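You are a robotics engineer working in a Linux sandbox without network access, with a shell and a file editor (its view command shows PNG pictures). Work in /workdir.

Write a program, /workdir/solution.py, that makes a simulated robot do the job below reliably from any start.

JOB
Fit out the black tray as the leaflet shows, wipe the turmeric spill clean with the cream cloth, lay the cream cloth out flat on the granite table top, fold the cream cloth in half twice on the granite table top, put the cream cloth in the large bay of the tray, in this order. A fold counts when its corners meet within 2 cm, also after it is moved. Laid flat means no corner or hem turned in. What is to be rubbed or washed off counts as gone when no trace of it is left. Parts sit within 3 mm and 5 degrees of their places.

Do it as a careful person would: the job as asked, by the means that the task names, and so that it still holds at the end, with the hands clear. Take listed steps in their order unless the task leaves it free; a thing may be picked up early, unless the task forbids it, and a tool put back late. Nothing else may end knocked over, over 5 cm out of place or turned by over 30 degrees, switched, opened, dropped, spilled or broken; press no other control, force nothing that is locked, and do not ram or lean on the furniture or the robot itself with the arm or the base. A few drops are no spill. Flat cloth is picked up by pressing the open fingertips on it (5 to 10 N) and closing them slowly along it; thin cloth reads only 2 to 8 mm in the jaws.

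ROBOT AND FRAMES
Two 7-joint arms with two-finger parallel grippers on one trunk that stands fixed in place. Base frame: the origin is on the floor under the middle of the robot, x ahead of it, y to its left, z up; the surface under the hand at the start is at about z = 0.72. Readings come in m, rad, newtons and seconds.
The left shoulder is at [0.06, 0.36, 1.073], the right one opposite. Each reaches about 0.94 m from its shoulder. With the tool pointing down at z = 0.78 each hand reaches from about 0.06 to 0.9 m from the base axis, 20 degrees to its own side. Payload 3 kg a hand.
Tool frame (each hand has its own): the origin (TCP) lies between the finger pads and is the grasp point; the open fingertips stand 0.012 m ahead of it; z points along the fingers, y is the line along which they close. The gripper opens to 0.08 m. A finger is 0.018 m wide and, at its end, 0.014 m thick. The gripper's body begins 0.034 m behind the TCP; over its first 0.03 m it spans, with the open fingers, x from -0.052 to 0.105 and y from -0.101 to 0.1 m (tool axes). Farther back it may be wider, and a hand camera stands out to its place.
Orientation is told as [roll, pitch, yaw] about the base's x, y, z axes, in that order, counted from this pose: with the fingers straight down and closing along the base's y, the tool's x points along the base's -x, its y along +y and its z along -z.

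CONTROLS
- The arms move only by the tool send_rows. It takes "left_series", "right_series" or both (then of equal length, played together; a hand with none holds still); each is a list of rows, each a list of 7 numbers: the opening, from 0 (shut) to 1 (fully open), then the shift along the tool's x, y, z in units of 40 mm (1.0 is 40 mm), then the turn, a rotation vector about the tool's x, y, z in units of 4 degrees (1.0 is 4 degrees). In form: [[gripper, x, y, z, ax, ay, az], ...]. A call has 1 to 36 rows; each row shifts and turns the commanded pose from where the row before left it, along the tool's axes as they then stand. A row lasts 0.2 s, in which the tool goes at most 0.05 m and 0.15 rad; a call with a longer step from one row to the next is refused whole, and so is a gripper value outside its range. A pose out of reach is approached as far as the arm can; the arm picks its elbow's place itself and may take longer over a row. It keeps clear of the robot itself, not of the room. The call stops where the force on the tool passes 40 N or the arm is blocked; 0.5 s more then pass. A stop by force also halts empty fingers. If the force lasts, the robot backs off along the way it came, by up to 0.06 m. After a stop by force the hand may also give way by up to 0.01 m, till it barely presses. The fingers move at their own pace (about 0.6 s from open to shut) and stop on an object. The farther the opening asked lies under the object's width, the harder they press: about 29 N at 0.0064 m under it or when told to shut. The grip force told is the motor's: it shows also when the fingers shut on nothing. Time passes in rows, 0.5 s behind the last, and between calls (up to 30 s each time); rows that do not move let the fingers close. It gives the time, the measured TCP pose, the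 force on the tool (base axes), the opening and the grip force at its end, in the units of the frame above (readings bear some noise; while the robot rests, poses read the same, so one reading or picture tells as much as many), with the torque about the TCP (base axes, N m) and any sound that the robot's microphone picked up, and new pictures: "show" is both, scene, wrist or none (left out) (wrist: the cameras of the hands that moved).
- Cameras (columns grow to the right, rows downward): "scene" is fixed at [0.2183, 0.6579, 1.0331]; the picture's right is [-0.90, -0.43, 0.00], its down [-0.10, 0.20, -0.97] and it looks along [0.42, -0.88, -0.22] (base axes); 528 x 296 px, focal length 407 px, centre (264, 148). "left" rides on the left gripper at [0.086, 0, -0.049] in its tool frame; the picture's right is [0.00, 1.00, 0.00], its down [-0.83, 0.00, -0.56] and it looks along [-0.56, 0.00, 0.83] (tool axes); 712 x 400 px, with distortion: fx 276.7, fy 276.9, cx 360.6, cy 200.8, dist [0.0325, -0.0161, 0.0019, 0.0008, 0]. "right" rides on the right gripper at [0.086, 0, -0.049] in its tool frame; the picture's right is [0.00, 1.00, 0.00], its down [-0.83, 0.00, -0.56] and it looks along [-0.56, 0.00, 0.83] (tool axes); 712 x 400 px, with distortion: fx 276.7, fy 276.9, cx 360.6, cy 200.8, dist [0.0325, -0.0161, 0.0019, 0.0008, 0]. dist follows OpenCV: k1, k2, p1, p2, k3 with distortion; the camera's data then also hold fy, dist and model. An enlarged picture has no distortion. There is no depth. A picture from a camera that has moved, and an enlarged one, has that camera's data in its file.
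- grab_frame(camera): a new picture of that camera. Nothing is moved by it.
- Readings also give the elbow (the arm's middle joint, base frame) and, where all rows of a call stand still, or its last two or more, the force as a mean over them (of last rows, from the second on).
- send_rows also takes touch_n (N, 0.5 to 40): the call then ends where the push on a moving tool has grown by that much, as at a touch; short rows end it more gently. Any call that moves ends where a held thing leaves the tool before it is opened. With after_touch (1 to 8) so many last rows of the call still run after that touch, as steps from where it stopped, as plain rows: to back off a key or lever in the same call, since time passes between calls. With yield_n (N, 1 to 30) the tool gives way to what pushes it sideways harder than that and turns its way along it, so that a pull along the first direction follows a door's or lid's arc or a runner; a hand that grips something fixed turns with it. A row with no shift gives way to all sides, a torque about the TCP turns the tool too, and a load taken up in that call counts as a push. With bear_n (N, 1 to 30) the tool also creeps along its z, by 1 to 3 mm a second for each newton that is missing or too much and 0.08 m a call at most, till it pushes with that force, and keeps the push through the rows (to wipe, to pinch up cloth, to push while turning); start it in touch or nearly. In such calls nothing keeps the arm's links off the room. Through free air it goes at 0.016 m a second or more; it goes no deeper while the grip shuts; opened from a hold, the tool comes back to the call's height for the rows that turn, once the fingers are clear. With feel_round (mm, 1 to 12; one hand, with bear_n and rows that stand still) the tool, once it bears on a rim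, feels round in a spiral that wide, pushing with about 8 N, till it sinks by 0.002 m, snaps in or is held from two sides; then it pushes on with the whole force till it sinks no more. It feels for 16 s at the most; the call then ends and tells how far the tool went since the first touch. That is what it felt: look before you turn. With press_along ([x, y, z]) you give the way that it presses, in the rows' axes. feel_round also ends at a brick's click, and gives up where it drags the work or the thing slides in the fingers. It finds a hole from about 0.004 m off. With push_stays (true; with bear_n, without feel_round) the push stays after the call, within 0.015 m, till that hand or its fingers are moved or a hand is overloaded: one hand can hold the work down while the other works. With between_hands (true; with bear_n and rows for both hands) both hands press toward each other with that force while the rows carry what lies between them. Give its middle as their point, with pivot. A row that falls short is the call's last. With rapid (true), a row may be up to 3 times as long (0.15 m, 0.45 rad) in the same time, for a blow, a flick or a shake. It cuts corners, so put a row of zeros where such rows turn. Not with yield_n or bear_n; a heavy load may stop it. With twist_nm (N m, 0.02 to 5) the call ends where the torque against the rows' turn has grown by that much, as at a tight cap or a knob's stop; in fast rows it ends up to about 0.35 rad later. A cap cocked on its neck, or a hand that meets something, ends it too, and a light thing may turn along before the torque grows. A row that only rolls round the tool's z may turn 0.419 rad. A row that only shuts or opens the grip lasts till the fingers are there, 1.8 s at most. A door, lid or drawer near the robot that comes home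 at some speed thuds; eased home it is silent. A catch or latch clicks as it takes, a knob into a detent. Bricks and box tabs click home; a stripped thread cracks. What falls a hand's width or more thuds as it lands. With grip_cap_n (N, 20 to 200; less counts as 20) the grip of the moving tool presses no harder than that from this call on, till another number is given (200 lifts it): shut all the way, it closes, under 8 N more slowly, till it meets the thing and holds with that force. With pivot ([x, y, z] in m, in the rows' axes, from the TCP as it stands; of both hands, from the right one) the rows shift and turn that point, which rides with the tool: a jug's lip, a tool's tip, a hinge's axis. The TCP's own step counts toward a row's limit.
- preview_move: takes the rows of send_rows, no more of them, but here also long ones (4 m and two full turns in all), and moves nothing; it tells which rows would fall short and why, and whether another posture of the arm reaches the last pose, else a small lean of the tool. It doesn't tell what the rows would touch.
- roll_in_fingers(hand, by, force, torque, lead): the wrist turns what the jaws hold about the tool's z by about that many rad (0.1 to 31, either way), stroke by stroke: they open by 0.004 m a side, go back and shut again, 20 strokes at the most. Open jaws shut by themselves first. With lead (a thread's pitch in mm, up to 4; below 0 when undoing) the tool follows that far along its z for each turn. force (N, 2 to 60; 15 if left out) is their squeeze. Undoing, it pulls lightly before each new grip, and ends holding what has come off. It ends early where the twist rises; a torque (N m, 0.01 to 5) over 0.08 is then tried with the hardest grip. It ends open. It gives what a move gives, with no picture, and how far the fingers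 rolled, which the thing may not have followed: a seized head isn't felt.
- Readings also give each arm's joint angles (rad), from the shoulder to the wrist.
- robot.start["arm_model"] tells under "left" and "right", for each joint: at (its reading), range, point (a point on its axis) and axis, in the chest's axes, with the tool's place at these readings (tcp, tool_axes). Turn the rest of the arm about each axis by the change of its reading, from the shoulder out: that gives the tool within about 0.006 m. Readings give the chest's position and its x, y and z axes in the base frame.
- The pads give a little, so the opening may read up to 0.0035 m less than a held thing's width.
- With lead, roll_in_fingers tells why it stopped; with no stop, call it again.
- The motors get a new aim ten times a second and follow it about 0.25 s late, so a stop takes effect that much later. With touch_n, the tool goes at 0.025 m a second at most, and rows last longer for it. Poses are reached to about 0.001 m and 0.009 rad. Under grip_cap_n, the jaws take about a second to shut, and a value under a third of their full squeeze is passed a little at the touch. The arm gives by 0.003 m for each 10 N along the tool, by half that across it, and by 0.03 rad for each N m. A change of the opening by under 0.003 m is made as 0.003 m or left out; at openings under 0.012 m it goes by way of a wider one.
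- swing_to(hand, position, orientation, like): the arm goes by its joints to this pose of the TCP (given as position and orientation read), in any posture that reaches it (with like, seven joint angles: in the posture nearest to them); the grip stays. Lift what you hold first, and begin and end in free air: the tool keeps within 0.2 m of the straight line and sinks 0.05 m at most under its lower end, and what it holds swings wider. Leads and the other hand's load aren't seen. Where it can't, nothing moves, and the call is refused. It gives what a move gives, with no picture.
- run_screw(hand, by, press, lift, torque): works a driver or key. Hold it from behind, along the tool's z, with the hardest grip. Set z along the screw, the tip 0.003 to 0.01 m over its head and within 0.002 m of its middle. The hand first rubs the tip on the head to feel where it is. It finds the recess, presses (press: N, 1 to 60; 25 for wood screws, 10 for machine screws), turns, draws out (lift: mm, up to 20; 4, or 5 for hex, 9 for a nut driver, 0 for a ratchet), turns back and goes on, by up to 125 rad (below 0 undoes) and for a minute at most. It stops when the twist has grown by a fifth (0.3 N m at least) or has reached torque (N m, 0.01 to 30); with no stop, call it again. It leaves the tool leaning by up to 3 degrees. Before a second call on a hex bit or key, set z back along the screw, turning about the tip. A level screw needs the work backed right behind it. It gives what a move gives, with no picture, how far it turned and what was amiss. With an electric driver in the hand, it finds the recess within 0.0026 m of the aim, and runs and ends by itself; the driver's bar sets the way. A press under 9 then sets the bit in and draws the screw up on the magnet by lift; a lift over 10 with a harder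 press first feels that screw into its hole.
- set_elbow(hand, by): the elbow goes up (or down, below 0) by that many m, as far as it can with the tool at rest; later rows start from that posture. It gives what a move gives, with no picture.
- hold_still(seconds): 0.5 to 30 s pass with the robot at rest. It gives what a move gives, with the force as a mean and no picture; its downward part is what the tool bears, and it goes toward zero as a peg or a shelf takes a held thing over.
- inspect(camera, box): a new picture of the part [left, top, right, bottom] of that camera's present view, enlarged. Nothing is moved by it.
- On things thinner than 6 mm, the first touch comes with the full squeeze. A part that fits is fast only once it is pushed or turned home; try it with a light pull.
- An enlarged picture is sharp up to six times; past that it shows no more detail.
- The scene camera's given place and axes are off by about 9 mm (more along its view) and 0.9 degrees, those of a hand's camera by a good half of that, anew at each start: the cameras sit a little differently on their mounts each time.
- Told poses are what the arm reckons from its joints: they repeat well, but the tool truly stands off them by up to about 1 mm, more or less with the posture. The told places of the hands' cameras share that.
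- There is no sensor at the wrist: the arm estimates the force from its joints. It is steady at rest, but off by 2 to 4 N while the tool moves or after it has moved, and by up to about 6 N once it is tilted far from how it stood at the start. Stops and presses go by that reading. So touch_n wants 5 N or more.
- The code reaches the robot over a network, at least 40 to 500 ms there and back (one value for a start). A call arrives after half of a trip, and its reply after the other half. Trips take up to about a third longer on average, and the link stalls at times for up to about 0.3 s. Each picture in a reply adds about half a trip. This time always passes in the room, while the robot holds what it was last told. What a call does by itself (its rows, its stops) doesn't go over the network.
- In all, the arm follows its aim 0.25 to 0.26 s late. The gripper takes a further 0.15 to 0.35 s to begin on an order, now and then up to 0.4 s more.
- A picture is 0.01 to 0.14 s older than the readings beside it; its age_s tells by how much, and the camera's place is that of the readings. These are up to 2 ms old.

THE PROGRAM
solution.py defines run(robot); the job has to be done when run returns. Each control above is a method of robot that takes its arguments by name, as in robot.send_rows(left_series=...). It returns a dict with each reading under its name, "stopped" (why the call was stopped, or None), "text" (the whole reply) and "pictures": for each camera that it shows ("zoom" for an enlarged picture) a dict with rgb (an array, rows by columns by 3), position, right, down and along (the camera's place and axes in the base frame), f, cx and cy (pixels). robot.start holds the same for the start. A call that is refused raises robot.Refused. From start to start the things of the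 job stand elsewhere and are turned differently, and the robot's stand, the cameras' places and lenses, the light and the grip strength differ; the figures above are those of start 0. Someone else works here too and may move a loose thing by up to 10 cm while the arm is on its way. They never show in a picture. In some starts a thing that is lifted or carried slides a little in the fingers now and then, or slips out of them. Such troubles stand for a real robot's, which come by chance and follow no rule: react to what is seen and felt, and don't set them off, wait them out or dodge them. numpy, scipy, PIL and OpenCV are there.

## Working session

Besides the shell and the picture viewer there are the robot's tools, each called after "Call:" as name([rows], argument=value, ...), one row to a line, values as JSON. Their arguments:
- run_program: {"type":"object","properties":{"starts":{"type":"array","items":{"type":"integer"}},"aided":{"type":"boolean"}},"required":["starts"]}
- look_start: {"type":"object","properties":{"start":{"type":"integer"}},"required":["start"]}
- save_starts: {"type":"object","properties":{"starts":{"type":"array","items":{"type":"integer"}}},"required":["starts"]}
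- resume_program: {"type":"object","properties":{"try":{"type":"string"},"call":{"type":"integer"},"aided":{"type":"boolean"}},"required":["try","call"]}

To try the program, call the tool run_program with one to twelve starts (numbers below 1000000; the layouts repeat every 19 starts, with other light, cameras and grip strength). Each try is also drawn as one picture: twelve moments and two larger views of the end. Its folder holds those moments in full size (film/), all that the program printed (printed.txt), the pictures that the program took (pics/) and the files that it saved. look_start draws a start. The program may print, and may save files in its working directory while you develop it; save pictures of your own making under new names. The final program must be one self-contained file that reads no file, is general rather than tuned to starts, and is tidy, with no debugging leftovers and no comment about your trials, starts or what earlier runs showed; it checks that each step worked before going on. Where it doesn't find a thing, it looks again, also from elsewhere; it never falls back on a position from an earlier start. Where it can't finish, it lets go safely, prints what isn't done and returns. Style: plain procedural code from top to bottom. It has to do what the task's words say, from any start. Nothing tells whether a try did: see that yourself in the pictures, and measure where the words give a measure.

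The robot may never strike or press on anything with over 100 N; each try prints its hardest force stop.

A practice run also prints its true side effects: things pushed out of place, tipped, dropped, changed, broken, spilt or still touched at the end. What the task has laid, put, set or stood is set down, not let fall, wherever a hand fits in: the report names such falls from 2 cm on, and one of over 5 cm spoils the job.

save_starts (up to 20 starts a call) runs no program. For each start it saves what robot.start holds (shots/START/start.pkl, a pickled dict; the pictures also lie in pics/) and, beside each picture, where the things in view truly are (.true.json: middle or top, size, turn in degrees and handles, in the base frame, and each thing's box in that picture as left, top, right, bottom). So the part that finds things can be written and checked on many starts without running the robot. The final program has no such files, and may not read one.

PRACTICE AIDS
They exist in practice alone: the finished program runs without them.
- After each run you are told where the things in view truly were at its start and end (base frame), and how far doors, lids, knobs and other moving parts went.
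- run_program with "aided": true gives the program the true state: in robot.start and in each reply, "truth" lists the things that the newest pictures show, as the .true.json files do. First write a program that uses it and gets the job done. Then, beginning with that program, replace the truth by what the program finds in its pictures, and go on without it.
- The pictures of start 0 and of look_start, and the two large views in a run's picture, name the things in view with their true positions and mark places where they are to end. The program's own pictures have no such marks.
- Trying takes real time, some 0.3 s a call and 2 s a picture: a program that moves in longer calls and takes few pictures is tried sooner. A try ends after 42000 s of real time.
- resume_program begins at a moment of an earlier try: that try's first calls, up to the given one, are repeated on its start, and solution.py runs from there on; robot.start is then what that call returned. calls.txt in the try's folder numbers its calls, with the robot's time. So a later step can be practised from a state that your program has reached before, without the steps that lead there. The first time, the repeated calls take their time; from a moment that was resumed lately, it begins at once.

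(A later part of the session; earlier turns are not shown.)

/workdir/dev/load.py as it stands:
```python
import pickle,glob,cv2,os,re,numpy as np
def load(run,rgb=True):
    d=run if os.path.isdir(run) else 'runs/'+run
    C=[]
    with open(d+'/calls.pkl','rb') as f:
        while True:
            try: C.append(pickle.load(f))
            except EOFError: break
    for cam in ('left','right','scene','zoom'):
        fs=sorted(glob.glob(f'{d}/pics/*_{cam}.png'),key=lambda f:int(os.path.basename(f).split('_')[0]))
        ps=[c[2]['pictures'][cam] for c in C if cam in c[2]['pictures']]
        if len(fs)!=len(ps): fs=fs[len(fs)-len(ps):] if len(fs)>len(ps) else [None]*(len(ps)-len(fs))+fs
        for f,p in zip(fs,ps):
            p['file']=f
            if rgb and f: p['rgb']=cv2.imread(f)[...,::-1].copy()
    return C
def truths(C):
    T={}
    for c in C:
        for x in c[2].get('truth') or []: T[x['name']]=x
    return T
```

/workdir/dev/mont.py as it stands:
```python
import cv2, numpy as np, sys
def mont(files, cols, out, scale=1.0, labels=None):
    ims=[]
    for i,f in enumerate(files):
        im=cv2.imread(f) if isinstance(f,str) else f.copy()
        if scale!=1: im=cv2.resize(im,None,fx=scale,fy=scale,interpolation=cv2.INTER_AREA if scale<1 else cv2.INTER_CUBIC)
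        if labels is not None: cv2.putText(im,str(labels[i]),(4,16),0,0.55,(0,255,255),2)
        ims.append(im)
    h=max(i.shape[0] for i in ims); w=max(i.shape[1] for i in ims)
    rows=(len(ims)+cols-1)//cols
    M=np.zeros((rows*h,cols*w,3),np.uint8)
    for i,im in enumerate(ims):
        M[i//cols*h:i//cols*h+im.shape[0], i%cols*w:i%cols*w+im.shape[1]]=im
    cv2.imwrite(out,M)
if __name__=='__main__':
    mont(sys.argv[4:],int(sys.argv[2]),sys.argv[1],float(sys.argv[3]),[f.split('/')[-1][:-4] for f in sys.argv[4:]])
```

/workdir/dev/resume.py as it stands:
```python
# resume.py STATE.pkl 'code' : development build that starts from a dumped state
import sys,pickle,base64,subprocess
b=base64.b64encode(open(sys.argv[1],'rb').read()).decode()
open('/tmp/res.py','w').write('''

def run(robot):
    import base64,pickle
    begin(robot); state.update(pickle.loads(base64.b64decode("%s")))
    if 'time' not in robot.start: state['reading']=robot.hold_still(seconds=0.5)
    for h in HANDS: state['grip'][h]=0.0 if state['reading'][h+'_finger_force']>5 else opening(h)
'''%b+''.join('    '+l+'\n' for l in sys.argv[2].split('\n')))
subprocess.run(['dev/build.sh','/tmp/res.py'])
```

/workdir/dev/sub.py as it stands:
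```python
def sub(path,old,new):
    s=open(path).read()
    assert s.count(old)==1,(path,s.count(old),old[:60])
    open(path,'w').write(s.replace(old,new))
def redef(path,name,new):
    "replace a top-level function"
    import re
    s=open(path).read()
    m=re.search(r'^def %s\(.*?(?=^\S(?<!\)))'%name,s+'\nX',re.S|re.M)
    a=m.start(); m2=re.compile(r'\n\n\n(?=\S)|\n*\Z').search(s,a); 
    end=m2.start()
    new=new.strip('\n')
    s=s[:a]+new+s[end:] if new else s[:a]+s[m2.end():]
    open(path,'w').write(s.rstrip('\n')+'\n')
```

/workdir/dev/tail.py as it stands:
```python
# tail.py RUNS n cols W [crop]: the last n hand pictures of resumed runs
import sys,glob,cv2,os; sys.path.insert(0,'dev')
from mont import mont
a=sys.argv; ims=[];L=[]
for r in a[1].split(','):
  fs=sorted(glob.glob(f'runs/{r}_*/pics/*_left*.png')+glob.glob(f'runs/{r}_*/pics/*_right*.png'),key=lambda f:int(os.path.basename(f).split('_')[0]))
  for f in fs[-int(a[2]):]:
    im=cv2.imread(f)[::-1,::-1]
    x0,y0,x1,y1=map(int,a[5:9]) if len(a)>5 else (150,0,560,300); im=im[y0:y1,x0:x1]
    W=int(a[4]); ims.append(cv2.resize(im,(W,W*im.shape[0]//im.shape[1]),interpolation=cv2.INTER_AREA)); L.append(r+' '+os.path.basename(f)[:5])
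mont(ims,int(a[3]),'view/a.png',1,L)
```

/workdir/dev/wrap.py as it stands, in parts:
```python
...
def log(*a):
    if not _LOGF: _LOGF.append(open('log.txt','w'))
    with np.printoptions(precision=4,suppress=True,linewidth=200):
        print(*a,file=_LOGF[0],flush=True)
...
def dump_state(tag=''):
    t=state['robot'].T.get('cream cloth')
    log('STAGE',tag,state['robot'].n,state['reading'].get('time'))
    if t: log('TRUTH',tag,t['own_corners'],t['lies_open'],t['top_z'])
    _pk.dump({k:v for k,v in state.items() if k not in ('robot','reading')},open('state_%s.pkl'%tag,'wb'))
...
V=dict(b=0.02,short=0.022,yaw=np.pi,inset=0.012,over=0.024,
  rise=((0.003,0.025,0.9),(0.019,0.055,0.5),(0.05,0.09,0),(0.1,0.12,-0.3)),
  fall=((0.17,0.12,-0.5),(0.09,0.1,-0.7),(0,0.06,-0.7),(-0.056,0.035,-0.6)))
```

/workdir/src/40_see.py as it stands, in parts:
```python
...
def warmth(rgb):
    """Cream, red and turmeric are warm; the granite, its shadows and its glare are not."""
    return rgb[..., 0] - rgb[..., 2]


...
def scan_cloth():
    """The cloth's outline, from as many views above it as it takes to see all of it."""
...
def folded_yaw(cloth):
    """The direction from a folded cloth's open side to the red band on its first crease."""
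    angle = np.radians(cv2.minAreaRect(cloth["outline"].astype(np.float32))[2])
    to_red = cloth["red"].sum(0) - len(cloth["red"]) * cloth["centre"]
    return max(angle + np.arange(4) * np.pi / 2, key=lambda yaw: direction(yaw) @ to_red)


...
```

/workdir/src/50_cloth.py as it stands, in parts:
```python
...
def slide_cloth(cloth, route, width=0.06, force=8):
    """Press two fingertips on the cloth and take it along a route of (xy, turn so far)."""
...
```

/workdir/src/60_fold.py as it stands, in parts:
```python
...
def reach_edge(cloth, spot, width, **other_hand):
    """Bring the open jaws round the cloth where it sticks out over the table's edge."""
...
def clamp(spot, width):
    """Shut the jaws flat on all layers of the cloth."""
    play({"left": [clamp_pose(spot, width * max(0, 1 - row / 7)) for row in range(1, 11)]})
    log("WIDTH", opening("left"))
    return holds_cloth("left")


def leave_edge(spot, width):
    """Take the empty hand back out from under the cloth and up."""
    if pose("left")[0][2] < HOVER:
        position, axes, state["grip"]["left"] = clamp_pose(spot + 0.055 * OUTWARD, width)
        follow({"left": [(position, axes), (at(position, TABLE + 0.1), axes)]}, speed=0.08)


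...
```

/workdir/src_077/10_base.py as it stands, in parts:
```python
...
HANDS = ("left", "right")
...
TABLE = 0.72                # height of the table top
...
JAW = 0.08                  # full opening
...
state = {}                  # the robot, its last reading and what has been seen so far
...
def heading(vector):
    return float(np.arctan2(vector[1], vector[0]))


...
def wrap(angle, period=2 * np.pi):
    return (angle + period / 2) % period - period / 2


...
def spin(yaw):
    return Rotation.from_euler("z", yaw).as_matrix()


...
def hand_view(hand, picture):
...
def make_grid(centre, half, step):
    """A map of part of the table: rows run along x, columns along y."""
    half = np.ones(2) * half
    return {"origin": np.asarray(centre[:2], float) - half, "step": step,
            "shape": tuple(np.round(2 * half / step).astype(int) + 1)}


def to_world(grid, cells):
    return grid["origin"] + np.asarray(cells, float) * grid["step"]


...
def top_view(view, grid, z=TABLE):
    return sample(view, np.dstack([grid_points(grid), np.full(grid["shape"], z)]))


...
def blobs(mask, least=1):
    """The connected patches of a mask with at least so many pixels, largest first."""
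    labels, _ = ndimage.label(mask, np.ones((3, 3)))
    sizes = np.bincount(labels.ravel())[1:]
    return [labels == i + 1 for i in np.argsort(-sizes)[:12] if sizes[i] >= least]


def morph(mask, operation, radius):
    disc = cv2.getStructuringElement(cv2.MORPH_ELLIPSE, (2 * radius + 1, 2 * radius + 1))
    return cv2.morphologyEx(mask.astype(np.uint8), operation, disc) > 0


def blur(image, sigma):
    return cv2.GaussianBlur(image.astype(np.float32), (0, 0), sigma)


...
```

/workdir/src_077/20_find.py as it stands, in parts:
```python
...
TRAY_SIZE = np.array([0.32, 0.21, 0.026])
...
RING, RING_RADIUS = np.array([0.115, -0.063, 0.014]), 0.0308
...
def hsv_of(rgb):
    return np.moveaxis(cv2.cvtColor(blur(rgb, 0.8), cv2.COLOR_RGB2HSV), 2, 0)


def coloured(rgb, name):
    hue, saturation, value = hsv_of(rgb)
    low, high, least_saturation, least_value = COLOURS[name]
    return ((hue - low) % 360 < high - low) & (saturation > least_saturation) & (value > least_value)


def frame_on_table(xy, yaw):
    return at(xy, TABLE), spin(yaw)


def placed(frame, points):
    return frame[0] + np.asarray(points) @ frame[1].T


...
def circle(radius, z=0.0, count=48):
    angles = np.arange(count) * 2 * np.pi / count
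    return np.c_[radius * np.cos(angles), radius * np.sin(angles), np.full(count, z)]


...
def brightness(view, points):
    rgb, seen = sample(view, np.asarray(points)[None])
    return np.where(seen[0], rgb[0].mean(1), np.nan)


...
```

```bash
cd /workdir; cut -c1-150 runs/080_start399/log.txt | grep -v grab_frame | tail -n +14
```

```text
  #12 376.6 send_  R [0.5998, 0.1036, 0.8801] [0.002, 0.002, -0.002] F[0.3, -1.3, -0.2] w0.08 
  #13 378.3 send_  R [0.5995, 0.0002, 0.9605] [0.002, 0.298, 0.002] F[0.8, -1.0, -0.3] w0.08 
rim [0.5992 0.0016 0.72  ] -0.41 [74. 82.] 195
  part rack [0.7114 0.0354 0.724 ] 93.2 4.62 0.0
tray off [[-0.0006  0.0003  0.    ]
 [-0.0007  0.0003  0.    ]]
  #15 382.0 send_  L [0.5222, 0.2878, 1.0402] [0.0, 0.295, 0.007] F[2.1, 0.7, -1.3] w0.08 R [0.3791, -0.4389, 0.9909] [0.0, -0.002, 0.0] F[1.1, 1.4, -
stack [ 0.0165 -0.1812] -3.129688323517139
  #17 385.1 send_  L [0.524, 0.2898, 0.7958] [0.004, 0.002, 0.753] F[1.7, 1.0, -1.1] w0.0602 R [0.3795, -0.44, 0.9909] [0.0, -0.002, -0.002] F[1.5, -1
unmoved [0, 0]
  #19 387.2 send_  L [0.5244, 0.2897, 0.7376] [-0.005, -0.002, 0.752] F[0.5, 0.0, 0.8] w0.0602 
  #20 388.9 send_ {'bear_n': 8} L [0.5251, 0.2895, 0.7366] [-0.002, 0.0, 0.753] F[-1.7, 0.3, 4.9] w0.0602 
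  #21 394.4 send_ {'bear_n': 8} L [0.5206, 0.4063, 0.7363] [0.004, 0.0, -2.375] F[1.7, -1.6, 7.7] w0.0602 
  #22 395.7 send_  L [0.5199, 0.4072, 0.7916] [0.004, 0.0, -2.375] F[2.0, 1.3, -0.8] w0.08 
  #23 400.5 send_  L [0.5223, 0.41, 1.0409] [0.0, 0.302, 0.002] F[1.8, 0.9, -1.0] w0.08 R [0.3795, -0.4399, 0.9909] [-0.003, 0.007, -0.002] F[-0.3, -0
stack [ 0.0162 -0.0622] -0.08931374272057946
  #25 403.4 send_  L [0.5248, 0.4085, 0.7944] [0.002, 0.005, -0.569] F[0.4, 1.6, 1.4] w0.0602 R [0.3799, -0.4396, 0.9901] [0.0, -0.002, -0.002] F[0.8,
unmoved [0, 0]
  #27 405.4 send_  L [0.5243, 0.4077, 0.738] [-0.004, -0.002, -0.567] F[1.0, 0.3, 0.9] w0.0602 
  #28 407.1 send_ {'bear_n': 8} L [0.525, 0.408, 0.7364] [0.0, -0.004, -0.567] F[-2.0, -0.2, 7.7] w0.0598 
  #29 408.3 send_ {'bear_n': 8} L [0.5087, 0.4701, 0.7363] [0.0, -0.005, -0.66] F[0.9, -2.6, 6.6] w0.0598 
  #30 409.6 send_  L [0.508, 0.4711, 0.7912] [0.0, -0.005, -0.66] F[1.6, 1.2, -1.2] w0.08 
  #31 411.9 send_  L [0.5115, 0.4699, 1.0404] [0.002, 0.302, -0.002] F[-0.1, -0.7, -1.3] w0.08 R [0.3803, -0.4403, 0.9901] [0.0, -0.002, 0.007] F[0.5,
stack [ 0.0012 -0.01  ] 0.0
  #33 414.7 send_  L [0.5091, 0.4656, 0.795] [-0.001, 0.004, -0.543] F[0.3, -0.7, 0.1] w0.0598 R [0.3803, -0.4404, 0.99] [0.0, -0.002, -0.001] F[1.5, 
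unmoved [0, 0]
  #35 416.8 send_  L [0.5089, 0.4654, 0.7381] [-0.001, 0.004, -0.543] F[0.6, 2.5, -0.1] w0.0598 
  #36 418.5 send_ {'bear_n': 8} L [0.5096, 0.4657, 0.7362] [0.002, 0.002, -0.543] F[-1.2, -0.2, 7.7] w0.0598 
  #37 419.4 send_ {'bear_n': 8} L [0.5082, 0.4753, 0.7361] [0.0, -0.007, -0.545] F[1.0, -2.0, 6.0] w0.0598 
  #38 420.6 send_  L [0.5071, 0.4753, 0.7914] [0.002, -0.007, -0.546] F[1.4, 2.0, -1.3] w0.08 
  #39 422.9 send_  L [0.5084, 0.475, 1.0411] [-0.004, 0.3, -0.003] F[0.3, -0.1, -1.6] w0.08 R [0.3805, -0.4396, 0.9903] [-0.004, 0.007, -0.001] F[0.5,
stack [ 0.0007 -0.01  ] 0.0
  #41 425.6 send_  L [0.5086, 0.4715, 0.7941] [0.003, 0.005, -0.529] F[1.1, 0.5, 0.9] w0.0598 R [0.3799, -0.4406, 0.9898] [0.0, -0.002, 0.0] F[0.8, 0.
unmoved [0, 0]
  #43 427.8 send_  L [0.5079, 0.4721, 0.7381] [-0.002, -0.002, -0.529] F[1.0, 1.1, 0.4] w0.0598 
  #44 429.5 send_ {'bear_n': 8} L [0.5082, 0.4724, 0.7362] [0.0, -0.002, -0.529] F[0.2, -0.2, 7.7] w0.0598 
  #45 430.4 send_ {'bear_n': 8} L [0.5087, 0.4801, 0.7362] [0.0, -0.003, -0.531] F[1.5, -1.5, 7.4] w0.0598 
  #46 431.8 send_  L [0.5079, 0.4808, 0.7912] [-0.007, 0.0, -0.531] F[-0.2, 2.3, -0.3] w0.0797 
  #47 433.8 send_  L [0.5086, 0.4772, 1.041] [0.003, 0.3, -0.002] F[2.4, 0.7, -2.3] w0.0797 R [0.3801, -0.4393, 0.9896] [0.0, -0.002, -0.002] F[-0.3, 
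stack [ 0.0021 -0.0055] 0.0
  #49 436.4 send_  L [0.5101, 0.4783, 0.7947] [-0.002, 0.0, -0.52] F[0.2, 1.5, 0.3] w0.0598 R [0.38, -0.4393, 0.9895] [0.0, -0.002, 0.007] F[1.0, -0.6
unmoved [0, 0]
  #51 438.6 send_  L [0.5106, 0.477, 0.7381] [0.005, -0.005, -0.529] F[0.0, 1.1, 0.2] w0.0598 
  #52 440.3 send_ {'bear_n': 8} L [0.5106, 0.4775, 0.7363] [0.005, -0.005, -0.527] F[-1.6, 1.7, 6.5] w0.0598 
  #53 441.2 send_ {'bear_n': 8} L [0.5085, 0.4816, 0.7363] [0.002, 0.004, -0.525] F[0.4, -1.6, 7.7] w0.0598 
  #54 442.4 send_  L [0.5072, 0.4829, 0.792] [0.002, 0.003, -0.524] F[2.0, 1.4, -2.2] w0.0797 
  #55 444.5 send_  L [0.5087, 0.4799, 1.0405] [-0.003, 0.303, 0.002] F[1.6, 0.1, -2.1] w0.0797 R [0.3796, -0.4405, 0.9904] [0.0, -0.002, -0.002] F[1.5
stack [ 0.0005 -0.0055] 0.0
  #57 447.1 send_  L [0.5076, 0.4802, 0.7951] [0.002, 0.0, -0.52] F[-0.1, 1.8, 1.8] w0.0598 R [0.38, -0.44, 0.9904] [0.003, 0.004, -0.002] F[0.1, -1.2
unmoved [0, 0]
  #59 449.2 send_  L [0.5088, 0.4792, 0.7374] [0.002, -0.002, -0.52] F[1.5, -0.1, -0.1] w0.0598 
  #60 450.9 send_ {'bear_n': 8} L [0.509, 0.4791, 0.7362] [0.003, -0.002, -0.518] F[1.8, 0.8, 6.5] w0.0598 
  #61 451.7 send_ {'bear_n': 8} L [0.509, 0.4844, 0.736] [0.0, 0.0, -0.524] F[2.4, -1.3, 7.9] w0.0598 
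  #62 453.0 send_  L [0.5073, 0.4851, 0.7912] [-0.007, 0.004, -0.522] F[2.3, -0.7, -0.5] w0.0797 
  #63 455.1 send_  L [0.5078, 0.4825, 1.0405] [0.002, 0.297, 0.002] F[1.9, 0.2, 0.1] w0.0797 R [0.3798, -0.4403, 0.99] [0.003, 0.005, -0.002] F[2.0, -
stack [ 0.0008 -0.004 ] 0.0
  #65 457.7 send_  L [0.5083, 0.4823, 0.7946] [-0.003, -0.002, -0.52] F[1.4, 0.0, 0.2] w0.0598 R [0.3796, -0.4398, 0.9903] [-0.002, -0.003, 0.0] F[1.5
unmoved [0, 0]
  #67 459.8 send_  L [0.5093, 0.4823, 0.7385] [0.0, 0.006, -0.51] F[1.9, 0.7, 0.7] w0.0598 
  #68 461.5 send_ {'bear_n': 8} L [0.5097, 0.4825, 0.7364] [0.003, 0.002, -0.511] F[1.0, -0.1, 7.6] w0.0598 
  #69 462.4 send_ {'bear_n': 8} L [0.5088, 0.486, 0.7362] [0.003, 0.002, -0.511] F[3.2, -1.5, 7.9] w0.0598 
  #70 463.6 send_  L [0.5072, 0.4869, 0.7919] [0.003, 0.0, -0.511] F[0.9, 0.7, -1.0] w0.0797 
  #71 465.7 send_  L [0.5075, 0.4848, 1.0406] [-0.002, 0.302, -0.005] F[2.5, 0.3, -0.9] w0.0797 R [0.3801, -0.4399, 0.9891] [-0.002, -0.003, 0.0] F[1.
stack [ 0.0011 -0.004 ] 0.0
  #73 468.3 send_  L [0.5088, 0.4847, 0.794] [0.0, -0.002, -0.509] F[-0.5, 4.3, 1.9] w0.0598 R [0.3801, -0.4396, 0.99] [0.005, -0.002, 0.0] F[-0.7, -0
unmoved [0, 0]
  #75 470.4 send_  L [0.5096, 0.4854, 0.7388] [0.0, -0.004, -0.508] F[0.8, 0.8, 1.2] w0.0598 
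  #76 472.1 send_ {'bear_n': 8} L [0.51, 0.4855, 0.7364] [0.002, -0.004, -0.508] F[-1.2, 1.2, 7.7] w0.0598 
  #77 473.0 send_ {'bear_n': 8} L [0.5085, 0.488, 0.7365] [-0.002, -0.001, -0.512] F[3.1, -0.9, 4.6] w0.0598 
  #78 474.3 send_  L [0.5074, 0.489, 0.7919] [-0.009, 0.004, -0.511] F[0.6, 2.3, 1.2] w0.0797 
  #79 476.3 send_  L [0.5065, 0.4848, 1.0407] [0.003, 0.291, 0.0] F[1.2, -0.1, -1.0] w0.0797 R [0.3799, -0.4402, 0.991] [-0.002, 0.002, 0.0] F[1.3, -0
stack [ 0.0018 -0.0055] 0.0
  #81 478.9 send_  L [0.5081, 0.4871, 0.7943] [-0.002, 0.009, -0.497] F[0.6, 0.1, -0.5] w0.0598 R [0.3799, -0.4403, 0.9887] [-0.002, 0.002, 0.0] F[1.1
unmoved [0, 0]
  #83 481.1 send_  L [0.5105, 0.4873, 0.7383] [0.0, -0.002, -0.506] F[1.2, 1.1, 0.3] w0.0598 
  #84 482.8 send_ {'bear_n': 8} L [0.5106, 0.4873, 0.7361] [0.002, -0.003, -0.506] F[1.6, 1.1, 8.5] w0.0598 
  #85 483.6 send_ {'bear_n': 8} L [0.5085, 0.4908, 0.7363] [0.002, -0.005, -0.508] F[2.5, -2.5, 7.5] w0.0598 
  #86 485.1 send_  L [0.5075, 0.4914, 0.7922] [-0.005, 0.0, -0.508] F[0.6, -0.8, -2.0] w0.0797 
  #87 487.1 send_  L [0.5056, 0.4877, 1.0401] [0.0, 0.297, -0.003] F[1.0, -1.1, -1.1] w0.0797 R [0.3799, -0.4401, 0.991] [0.002, -0.005, 0.0] F[1.4, -
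stack [ 0.0007 -0.0087] 0.05167770884660605
  #89 489.8 send_  L [0.5078, 0.49, 0.7945] [0.002, 0.005, -0.52] F[1.1, 1.4, -1.2] w0.0598 R [0.3796, -0.4395, 0.9896] [-0.002, 0.002, 0.0] F[0.3, -0
unmoved [0, 0]
  #91 491.9 send_  L [0.5094, 0.4908, 0.739] [0.002, 0.003, -0.52] F[0.3, 1.0, 0.9] w0.0595 
  #92 493.6 send_ {'bear_n': 8} L [0.5098, 0.4905, 0.7367] [0.0, 0.0, -0.518] F[-0.7, 1.2, 5.7] w0.0595 
  #93 494.4 send_ {'bear_n': 8} L [0.5085, 0.4979, 0.7363] [0.0, -0.007, -0.471] F[-0.6, -1.9, 7.8] w0.0595 
Traceback (most recent call last):
  File "solution.py", line 1810, in run
    try: _run(spy)
         ~~~~^^^^^
  File "solution.py", line 1778, in run
    stow(); dump_state("stowed")
    ~~~~^^
  File "solution.py", line 1730, in stow
    lay_in_bay(take_stack())
               ~~~~~~~~~~^^
  File "solution.py", line 1706, in take_stack
    raise RuntimeError("the folded cloth could not be taken up")
RuntimeError: the folded cloth could not be taken up

wall 602.1101775169373
```

```bash
cd /workdir; grep "grab_frame" runs/080_start399/log.txt | awk 'NR>3' | cut -c1-150 | awk 'NR%2==1' | head -7; python3 - <<'E'
import sys,glob,cv2,os; sys.path.insert(0,'dev')
from mont import mont
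from load import *
C=load('080_start399',rgb=False)
ims=[];L=[]
for k in (15,24,32,40,48,56):
    f=C[k][2]['pictures']['left']['file']; im=cv2.imread(f)[::-1,::-1][100:300,250:470]
    ims.append(cv2.resize(im,None,fx=2,fy=2)); L.append(str(k))
mont(ims,3,'view/a.png',1,L)
E
```

```text
  #16 grab_frame left ([[0.46, 0.206, 0.724], [0.455, 0.212, 0.725], [0.457, 0.201, 0.721], [0.456, 0.201, 0.723]], 0.27)
  #24 grab_frame left ([[0.584, 0.49, 0.724], [0.589, 0.484, 0.725], [0.585, 0.496, 0.721], [0.586, 0.496, 0.723]], 0.27)
  #32 grab_frame left ([[0.575, 0.547, 0.721], [0.58, 0.539, 0.723], [0.577, 0.544, 0.707], [0.578, 0.551, 0.716]], 0.26)
  #40 grab_frame left ([[0.574, 0.554, 0.714], [0.579, 0.549, 0.721], [0.576, 0.545, 0.694], [0.576, 0.55, 0.697]], 0.24)
  #48 grab_frame left ([[0.575, 0.559, 0.706], [0.58, 0.554, 0.713], [0.576, 0.535, 0.686], [0.577, 0.553, 0.691]], 0.23)
  #56 grab_frame left ([[0.574, 0.557, 0.697], [0.578, 0.553, 0.705], [0.575, 0.536, 0.683], [0.575, 0.556, 0.687]], 0.23)
  #64 grab_frame left ([[0.574, 0.548, 0.684], [0.577, 0.554, 0.695], [0.573, 0.529, 0.671], [0.573, 0.547, 0.673]], 0.22)Traceback (most recent call last):
  File "<stdin>", line 7, in <module>
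KeyError: 'left'
```

View /workdir/view/a.png

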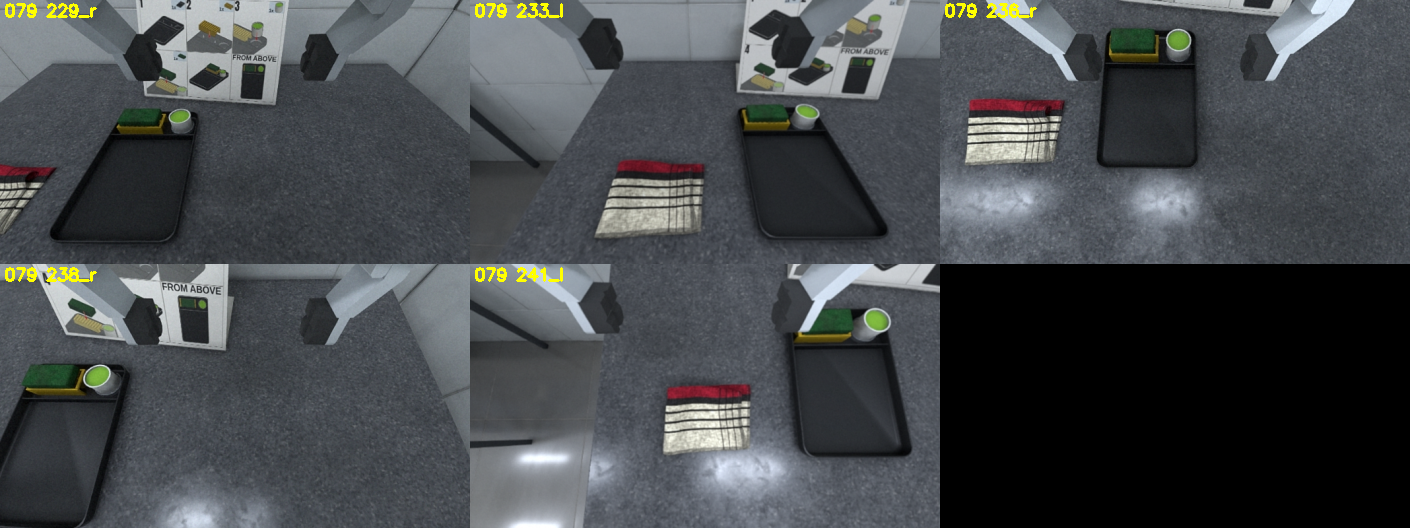

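```bash
cd /workdir; python3 - <<'E'
import sys; sys.path.insert(0,'dev')
from sub import *
redef('src/60_fold.py','take_stack','''
def take_stack():
    """Slide the folded cloth till its open end sticks out over the table's edge; take it there."""
    spot, length = state["spot"], None
    for _ in range(10):
        cloth = scan_cloth()
        centre, turn = cloth["centre"], wrap(V["yaw"] - folded_yaw(cloth))
        x, y = ((cloth["outline"] - centre) @ spin(-turn)[:2, :2]).T
        ends = y[abs(x - V["inset"]) < 0.012]
        length = length or np.ptp(ends)
        goal = spot + (-V["inset"], V["over"] - length - ends.min())
        log("stack", centre - goal, turn, length)
        if abs(turn) > 0.3:
            clear = np.minimum(centre, spot - (0, 0.15))
            slide_cloth(cloth, [(centre, 0), (clear, turn / 2), (spot - (0, 0.13), turn)])
        elif np.abs((centre - goal) * (0.3, 1)).max() > 0.004 or abs(turn) > 0.08:
            slide_cloth(cloth, [(centre, 0), (goal, turn)])
        else:
            start = np.array([centre[0] + V["inset"], spot[1]])
            dump_state("overhang")
            if reach_edge(cloth, start, JAW) and clamp(start, JAW):
                return start
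            leave_edge(start, JAW)
    raise RuntimeError("the folded cloth could not be taken up")
''')
E
python3 dev/resume.py runs/076_start399/state_fold2.pkl 'stow(); dump_state("stowed")'
```

```text
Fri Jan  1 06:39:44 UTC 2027
```

Call:
resume_program(try="076_start399", call=174, aided=true)

```text
start 399: the program ran to its end; ended at 471 s after 63 calls; force stops 0; side effects: none; picture: runs/081_start399/film.png
truly, at the start (base frame, m): yellow rack middle [0.742, -0.272, 0.734], turned -100.0 degrees; white soap tub middle [0.706, -0.069, 0.742], turned -57.0 degrees; green scourer middle [0.601, -0.287, 0.73], turned 88.0 degrees; cream cloth middle [0.582, 0.195, 0.725], its own corners [[0.594, 0.227, 0.725], [0.382, 0.143, 0.724], [0.515, 0.233, 0.722], [0.785, 0.244, 0.721]], 57% lying open; turmeric spill middle [0.59, -0.15, 0.72], turned -90.0 degrees; granite table top top [0.65, -0.15, 0.72], turned -90.0 degrees; large bay of the tray top [0.602, -0.485, 0.724], turned -90.0 degrees; black tray middle [0.645, -0.485, 0.733], turned -90.0 degrees
truly, at the end (base frame, m): yellow rack middle [0.759, -0.45, 0.738], turned -91.0 degrees; white soap tub middle [0.759, -0.55, 0.746], turned -43.0 degrees; green scourer middle [0.761, -0.449, 0.762], turned 90.0 degrees; cream cloth middle [0.602, -0.492, 0.731], its own corners [[0.665, -0.575, 0.726], [0.667, -0.572, 0.725], [0.668, -0.576, 0.732], [0.665, -0.579, 0.727]], 27% lying open; granite table top top [0.65, -0.15, 0.72], turned -90.0 degrees; large bay of the tray top [0.601, -0.485, 0.724], turned -91.0 degrees; black tray middle [0.644, -0.486, 0.733], turned -91.0 degrees
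```

```bash
cd /workdir; cut -c1-150 runs/081_start399/log.txt | grep -v "^  #" | tail -n 45
```

```text
rim [ 0.6485 -0.4837  0.72  ] 0.29 [75. 71.] 195
  part rack [ 0.76   -0.4484  0.724 ] 94.2 5.4 0.0
in place [60. 74.]
WIDTH 0.0029
rim [ 0.5985 -0.0006  0.72  ] -0.13 [75. 69.] 195
  part rack [0.7107 0.0348 0.724 ] 93.0 3.55 0.0
tray off [[-0.0033 -0.0018  0.    ]
 [-0.0035 -0.0018  0.    ]]
stack [ 0.0164 -0.1804] -3.119373900615262 0.1817551295057444
unmoved [0, 0]
stack [ 0.0141 -0.0649] -0.09647380943644723 0.1817551295057444
unmoved [0, 0]
stack [ 0.0019 -0.0007] 0.0 0.1817551295057444
STAGE overhang 32 413.2
TRUTH overhang [[0.575, 0.548, 0.72], [0.58, 0.541, 0.722], [0.577, 0.545, 0.706], [0.577, 0.553, 0.715]] 0.26 0.759
unmoved [0, 0]
WIDTH 0.0042
TRUTH held [[0.574, 0.555, 0.736], [0.578, 0.551, 0.735], [0.575, 0.565, 0.721], [0.576, 0.56, 0.736]] 0.27 0.759
TRUTH s [[0.573, 0.421, 0.856], [0.578, 0.421, 0.852], [0.574, 0.445, 0.866], [0.577, 0.423, 0.861]] 0.13 0.876
TRUTH s [[0.618, 0.067, 0.829], [0.619, 0.061, 0.819], [0.625, 0.076, 0.84], [0.623, 0.067, 0.835]] 0.19 0.855
WIDTH 0.0042
TRUTH in [[0.616, -0.077, 0.768], [0.621, -0.075, 0.763], [0.62, -0.066, 0.779], [0.62, -0.078, 0.771]] 0.24 0.785
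rim [ 0.5987 -0.0006  0.72  ] -0.12 [71. 67.] 189
  part rack [0.7105 0.0342 0.724 ] 94.0 6.23 0.0
in place [60. 55.]
WIDTH 0.0029
rim [ 0.6455 -0.4851  0.72  ] -0.35 [75. 69.] 191
  part rack [ 0.7571 -0.4513  0.724 ] 93.7 6.99 0.0
tray off [[-0.0027 -0.0024  0.    ]
 [-0.0036 -0.0024  0.    ]]
bay [-0.0708 -0.11   -0.004 ] [ 0.0761  0.0874 -0.004 ]
size [-3.  9.  4. 18.]
STAGE stowed 63 470.8
TRUTH stowed [[0.665, -0.575, 0.726], [0.667, -0.572, 0.725], [0.668, -0.576, 0.732], [0.665, -0.579, 0.727]] 0.27 0.763
wall 621.779791355133
```

```bash
cd /workdir; python3 dev/tail.py 081 8 4 400 130 0 590 400
```

```text
(no output)
```

View /workdir/view/a.png

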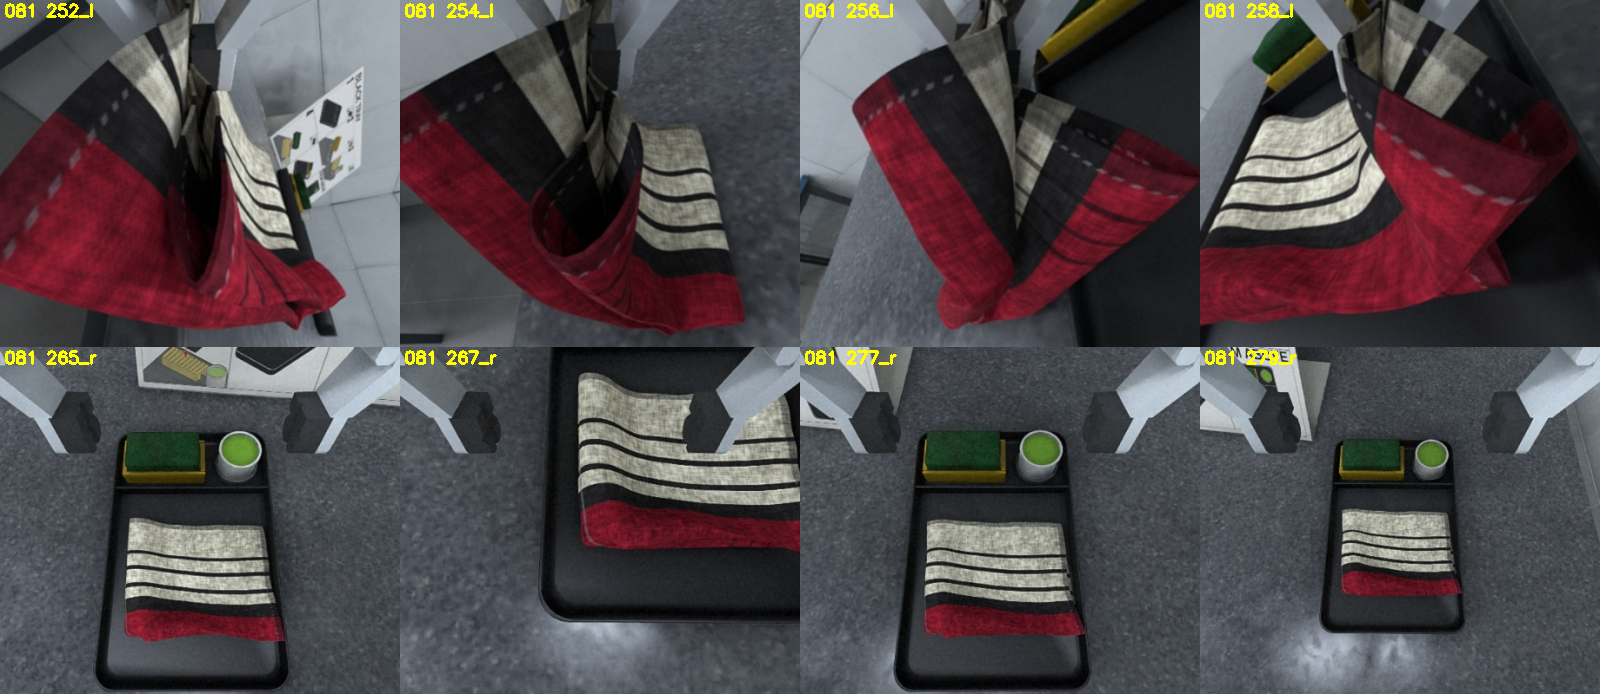

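```bash
cd /workdir; python3 - <<'E'
import sys; sys.path.insert(0,'dev')
from sub import *
redef('src/20_find.py','find_tray','''
def find_tray(view):
    """The tray's frame, roughly, from its dark outline and the light ring in its small bay."""
    grid = make_grid((0.62, -0.15), (0.38, 0.65), 0.002)
    rgb, seen = top_view(view, grid, TABLE + 0.018)
    _, saturation, value = hsv_of(rgb)
    dark = (value < 0.62) & (saturation < 0.3)
    patches = []
    for mask in (dark, dark | (saturation > 0.15)):      # the second takes in what the tray holds
        mask = ndimage.binary_fill_holes(morph(mask & seen, cv2.MORPH_CLOSE, 2))
        patches += blobs(morph(mask, cv2.MORPH_OPEN, 12), 10000)
    ridges = cv2.morphologyEx(view["rgb"], cv2.MORPH_TOPHAT, np.ones((7, 7)))
    ridges[morph(warmth(blur(view["rgb"], 2)) > 0.15, cv2.MORPH_CLOSE, 4)] = 0
    disc = RING + np.vstack([circle(radius) for radius in np.arange(0.01, 0.034, 0.002)])
    for patch in patches:
        centre, sides, angle = cv2.minAreaRect(np.argwhere(patch).astype(np.float32))
        if np.abs(np.sort(sides)[::-1] * grid["step"] - TRAY_SIZE[:2]).max() < 0.045:
            yaw = np.radians(angle + (90 if sides[0] < sides[1] else 0))
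            frames = [frame_on_table(to_world(grid, centre), yaw + turn) for turn in (0, np.pi)]
            return max(frames, key=lambda frame: np.nansum(
                brightness({**view, "rgb": ridges}, placed(frame, disc)) ** 2))
    return None
''')
E
cat > dev/ft.py <<'E'
# ft.py RUN...: find_tray on all high hand pictures against the truth
import sys,glob,pickle; sys.path.insert(0,'dev')
from load import *
for f in sorted(glob.glob('src/*.py')): exec(open(f).read())
def log(*a): pass
np.set_printoptions(precision=3,suppress=True)
for r in sys.argv[1:]:
    C=load(r); state.clear(); st='runs/076_'+r.split('_')[1]+'/state_fitted.pkl'; state.update(pickle.load(open(st,'rb')))
    out=[];T=None
    for k,(n,kw,d) in enumerate(C):
        if 'time' in d: state['reading']=d
        t=[x for x in d.get('truth') or [] if x['name']=='black tray']
        for h in HANDS:
            p=d['pictures'].get(h)
            if p and 'rgb' in p and p['position'][2]>1.0 and t and 'reading' in state:
                f=find_tray(hand_view(h,p))
                out.append('%d%s:'%(k,h[0])+('-' if f is None else '%d/%d'%(1000*np.linalg.norm(f[0][:2]-t[0]['centre'][:2]),np.degrees(heading(f[1][:,0])))))
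    print(r,*out)
E
python3 dev/ft.py 079_start399 081_start399 076_start401 076_start402 076_start405 076_start409 076_start413
```

```text
079_start399 0l:- 3r:3/0 17r:8/0 20l:9/0 23r:6/180 28l:2/0
081_start399 0l:- 3r:3/0 14r:3/0 16l:3/0 50r:3/0 61r:4/0 63r:4/0
076_start401 0l:614/-130 0r:- 1l:- 1r:2/0 5l:12/-2 5r:6/0 116l:4/178 118l:633/-130 122l:634/-130 142l:632/-122 149l:646/-3 157l:0/0 169l:3/178 171l:- 179l:1/0 196l:7/174 204l:- 212l:- 226l:- 229r:2/0 231l:- 240r:3/0 242r:5/178 256r:3/0 258r:2/0
076_start402 0l:- 0r:8/0 1l:653/28 1r:12/179 5l:101/-43 5r:4/0 76l:- 78l:653/-151 86l:- 106l:618/-25 113l:- 121l:24/-179 133l:5/178 135l:449/177 143l:498/89 160l:48/170 168l:- 182l:- 185r:8/0 187l:- 196r:6/0 198r:2/0 212r:11/0 214r:4/-1
076_start405 0l:674/45 0r:5/0 1l:673/45 1r:- 28l:666/-133 33r:3/0 136l:677/45 138l:662/47 146l:555/55 166l:635/55 173l:663/-5 175l:- 183l:482/1 195l:34/180 197l:68/129 205l:- 222l:- 230l:- 244l:- 247r:13/0 249l:- 258r:12/-1 260r:4/-1 274r:5/-1 276r:5/-1
076_start409 0l:708/24 0r:6/0 1l:126/-11 1r:4/0 5l:7/0 5r:7/0 93l:4/0 95l:710/-152 97l:- 117l:647/-121 124l:652/-2 132l:4/0 144l:4/177 146l:- 154l:5/177 171l:5/175 179l:- 193l:- 196r:4/0 198l:- 207r:5/0 209r:5/-1 223r:5/0 225r:5/0
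076_start413 0l:641/58 0r:5/0 1l:124/169 1r:8/0 5l:9/0 5r:5/0 94r:3/180 116l:2/-1 118l:650/-120 138l:610/-30 145l:- 153l:2/0 165l:3/178 167l:- 175l:3/0 192l:4/177 200l:- 214l:- 217r:4/0 219l:- 228r:5/0 230r:4/178 244r:8/0 246r:6/0
```

```bash
cd /workdir; python3 - <<'E'
import sys; sys.path.insert(0,'dev')
from sub import *
redef('src/20_find.py','find_tray','''
def find_tray(view):
    """The tray's frame, roughly, from its dark outline and the ring or rack in its small bay."""
    grid = make_grid((0.62, -0.15), (0.38, 0.65), 0.002)
    rgb, seen = top_view(view, grid, TABLE + 0.018)
    _, saturation, value = hsv_of(rgb)
    dark = (value < 0.62) & (saturation < 0.3)
    mask = dark | (saturation > 0.15) if state["seated"] else dark
    mask = ndimage.binary_fill_holes(morph(mask & seen, cv2.MORPH_CLOSE, 2))
    for patch in blobs(morph(mask, cv2.MORPH_OPEN, 12), 10000):
        centre, sides, angle = cv2.minAreaRect(np.argwhere(patch).astype(np.float32))
        misfit = np.abs(np.sort(sides)[::-1] * grid["step"] - TRAY_SIZE[:2]).max()
        if misfit > 0.045 or dark[patch].mean() < 0.4:
            continue
        yaw = np.radians(angle + (90 if sides[0] < sides[1] else 0))
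        frames = [frame_on_table(to_world(grid, centre), yaw + turn) for turn in (0, np.pi)]
        if state["seated"]:
            to_rack = (np.argwhere(coloured(rgb, "rack") & patch) - centre).sum(0)
            return max(frames, key=lambda frame: frame[1][:2, 0] @ to_rack)
        disc = RING + np.vstack([circle(radius) for radius in np.arange(0.01, 0.034, 0.002)])
        ridges = {**view, "rgb": cv2.morphologyEx(view["rgb"], cv2.MORPH_TOPHAT, np.ones((7, 7)))}
        return max(frames, key=lambda frame: np.nansum(brightness(ridges, placed(frame, disc)) ** 2))
    return None
''')
E
python3 dev/ft.py 079_start399 081_start399 076_start401 076_start402 076_start405 076_start409 076_start413; cat dev/k.py; cat dev/f1.py
```

```text
079_start399 0l:- 3r:- 17r:8/0 20l:9/0 23r:6/0 28l:2/0
081_start399 0l:- 3r:- 14r:- 16l:3/0 50r:- 61r:- 63r:-
076_start401 0l:- 0r:- 1l:- 1r:2/180 5l:12/177 5r:6/180 116l:4/-1 118l:- 122l:- 142l:- 149l:- 157l:0/0 169l:3/-1 171l:- 179l:1/0 196l:7/-5 204l:- 212l:- 226l:- 229r:- 231l:- 240r:- 242r:5/-1 256r:- 258r:-
076_start402 0l:- 0r:8/0 1l:- 1r:- 5l:101/136 5r:4/180 76l:- 78l:- 86l:- 106l:- 113l:- 121l:24/0 133l:5/-1 135l:- 143l:74/-20 160l:48/-9 168l:- 182l:- 185r:8/0 187l:- 196r:6/0 198r:2/0 212r:11/0 214r:4/-1
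076_start405 0l:- 0r:5/180 1l:- 1r:- 28l:- 33r:- 136l:- 138l:- 146l:- 166l:- 173l:- 175l:- 183l:74/-21 195l:34/0 197l:68/129 205l:- 222l:- 230l:- 244l:- 247r:14/0 249l:- 258r:12/0 260r:4/-1 274r:- 276r:5/-1
076_start409 0l:- 0r:6/180 1l:126/168 1r:4/180 5l:- 5r:7/180 93l:4/0 95l:- 97l:- 117l:- 124l:- 132l:4/0 144l:4/-2 146l:- 154l:5/-2 171l:5/-4 179l:- 193l:- 196r:- 198l:- 207r:- 209r:5/-1 223r:- 225r:-
076_start413 0l:- 0r:- 1l:124/-10 1r:- 5l:- 5r:5/180 94r:3/0 116l:2/-1 118l:- 138l:- 145l:- 153l:2/0 165l:3/-1 167l:- 175l:3/0 192l:4/-2 200l:- 214l:- 217r:4/0 219l:- 228r:5/0 230r:4/-1 244r:- 246r:6/0
# k.py RUNGLOB : corner offsets (from c2, the bottom one) at each stage
import sys,re,glob,itertools,numpy as np
def cs(l): return np.array(eval(l[l.index('[['):l.index(']]')+2]))*1000
def gap(c): return round(max(np.linalg.norm(a-b) for a,b in itertools.combinations(c,2)))
def f(v): return ','.join('%d'%round(x) for x in v)
def rel(c): return ' '.join(f(c[i]-c[2]) for i in (3,0,1))+' =%d'%gap(c)
for d in sorted(glob.glob('runs/'+sys.argv[1]+'*')):
    o=[d.split('start')[1]]; n=0; w=''
    for l in open(d+'/log.txt'):
        if l.startswith('VAR'): o.append(l[4:].strip())
        if l.startswith('sheet'): n+=1
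        if l.startswith('WIDTH'): w=l.split()[-1]
        if l.startswith('TRUTH flat'): o.append('flat(%d)'%n)
        if l.startswith('TRUTH fold1'):
            c=cs(l); o.append('f1 '+f(c[0]-c[1])+' '+f(c[3]-c[2]))
        if l.startswith('drawn'): o.append('dr %.0f'%(1000*float(l.split()[1])))
        for t in ('fold2','held','in','rel ','stowed','patted'):
            if l.startswith('TRUTH '+t): o.append(t+(' w%.1f '%(1000*float(w)) if t in('held','in') else ' ')+rel(cs(l)))
        if l.startswith(('Runtime','System','Value','Key','Type','Index','Name')): o.append(l.strip()[:60])
    print(' | '.join(o))
import sys,glob,re,numpy as np
cs=lambda l: np.array(eval(l[l.index('[['):l.index(']]')+2]))
P=lambda l: [np.array(eval(x)) for x in re.findall(r'[LR] (\[[^\]]*\])',l)]
f=lambda v:','.join('%d'%x for x in np.atleast_1d(np.round(1000*np.array(v))))
for d in sorted(glob.glob('runs/'+sys.argv[1]+'*')):
  L=open(d+'/log.txt').read().split('\n')
  for i in [k for k,l in enumerate(L) if l.startswith('TRUTH flat')]:
    try:
      c=cs(L[i]); o=[int(np.argmax(c[:,:2]@s)) for s in ((1,1),(-1,1),(-1,-1),(1,-1))]; c=c[o]
      j=next(k for k in range(i,len(L)) if L[k].startswith('near'))
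      g=P(next(l for l in L[i:] if 'bear_n' in l)); up=P(L[j-3]); cu=cs(L[j-1])[o]; dn=P(L[j+1]); r=cs(next(l for l in L[j:] if 'TRUTH rel1' in l))[o]; e=cs(next(l for l in L[j:] if 'TRUTH fold1' in l))[o]
      var=[l[4:] for l in L[:j] if l.startswith('VAR')]
      print(d[14:],*var[-1:],'o%d'%o[0],f(np.linalg.norm(c-np.roll(c,-1,0),axis=1)),'grip',f((c[0]-g[0])[:2]),f((c[3]-g[1])[:2]),'up',f(cu[0]-up[0]),f(cu[3]-up[1]),'w',*re.findall(r' w0\.00(\d+)',L[j+1]),'rel',f(r[0]-r[1]),f(r[3]-r[2]),'end',f(e[0]-e[1]),f(e[3]-e[2]),'drag',f((e-r)[1:3,0]))
    except StopIteration: pass
```

```bash
cd /workdir; sed -i 's/mask = dark | (saturation > 0.15) if state/mask = dark | (saturation > 0.3) if state/' src/20_find.py; python3 dev/ft.py 079_start399 081_start399 076_start401  076_start409 076_start413 | sed 's/ [0-9]*l:-//g'; cat > /tmp/v.py <<'E'
import sys,glob,pickle; sys.path.insert(0,'dev')
from load import *
from mont import mont
for f in sorted(glob.glob('src/*.py')): exec(open(f).read())
def log(*a): pass
C=load('081_start399'); state.update(pickle.load(open('runs/076_start399/state_fitted.pkl','rb')))
ims=[]
for k in (3,14,50):
    state['reading']=C[k-1][2]; view=hand_view('right',C[k][2]['pictures']['right'])
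    grid = make_grid((0.62, -0.15), (0.38, 0.65), 0.002)
    rgb, seen = top_view(view, grid, TABLE + 0.018)
    _, saturation, value = hsv_of(rgb)
    dark = (value < 0.62) & (saturation < 0.3)
    im=np.clip(rgb*80,0,255).astype(np.uint8)[...,::-1].copy(); im[dark&seen]=(255,0,0); im[(saturation>.3)&seen]=(0,255,0); ims.append(im[::-1,::-1][:,100:])
mont(ims,3,'view/a.png',1,['a','b','c'])
E
python3 /tmp/v.py
```

```text
079_start399 3r:- 17r:6/0 20l:8/0 23r:5/0 28l:2/0
081_start399 3r:- 14r:- 16l:3/0 50r:- 61r:- 63r:-
076_start401 0r:- 1r:2/180 5l:12/177 5r:6/180 116l:5/-1 157l:1/0 169l:4/0 179l:0/0 196l:7/-3 229r:- 240r:- 242r:5/0 256r:- 258r:-
076_start409 0r:6/180 1l:125/168 1r:4/180 5r:7/180 93l:3/0 132l:2/0 154l:6/0 171l:5/0 196r:- 207r:- 209r:6/0 223r:- 225r:-
076_start413 0r:5/180 1l:123/-10 1r:- 5r:5/180 94r:2/0 116l:2/-1 153l:1/0 165l:3/-1 175l:2/0 192l:3/-2 217r:4/0 228r:5/0 230r:5/0 244r:- 246r:6/0
```

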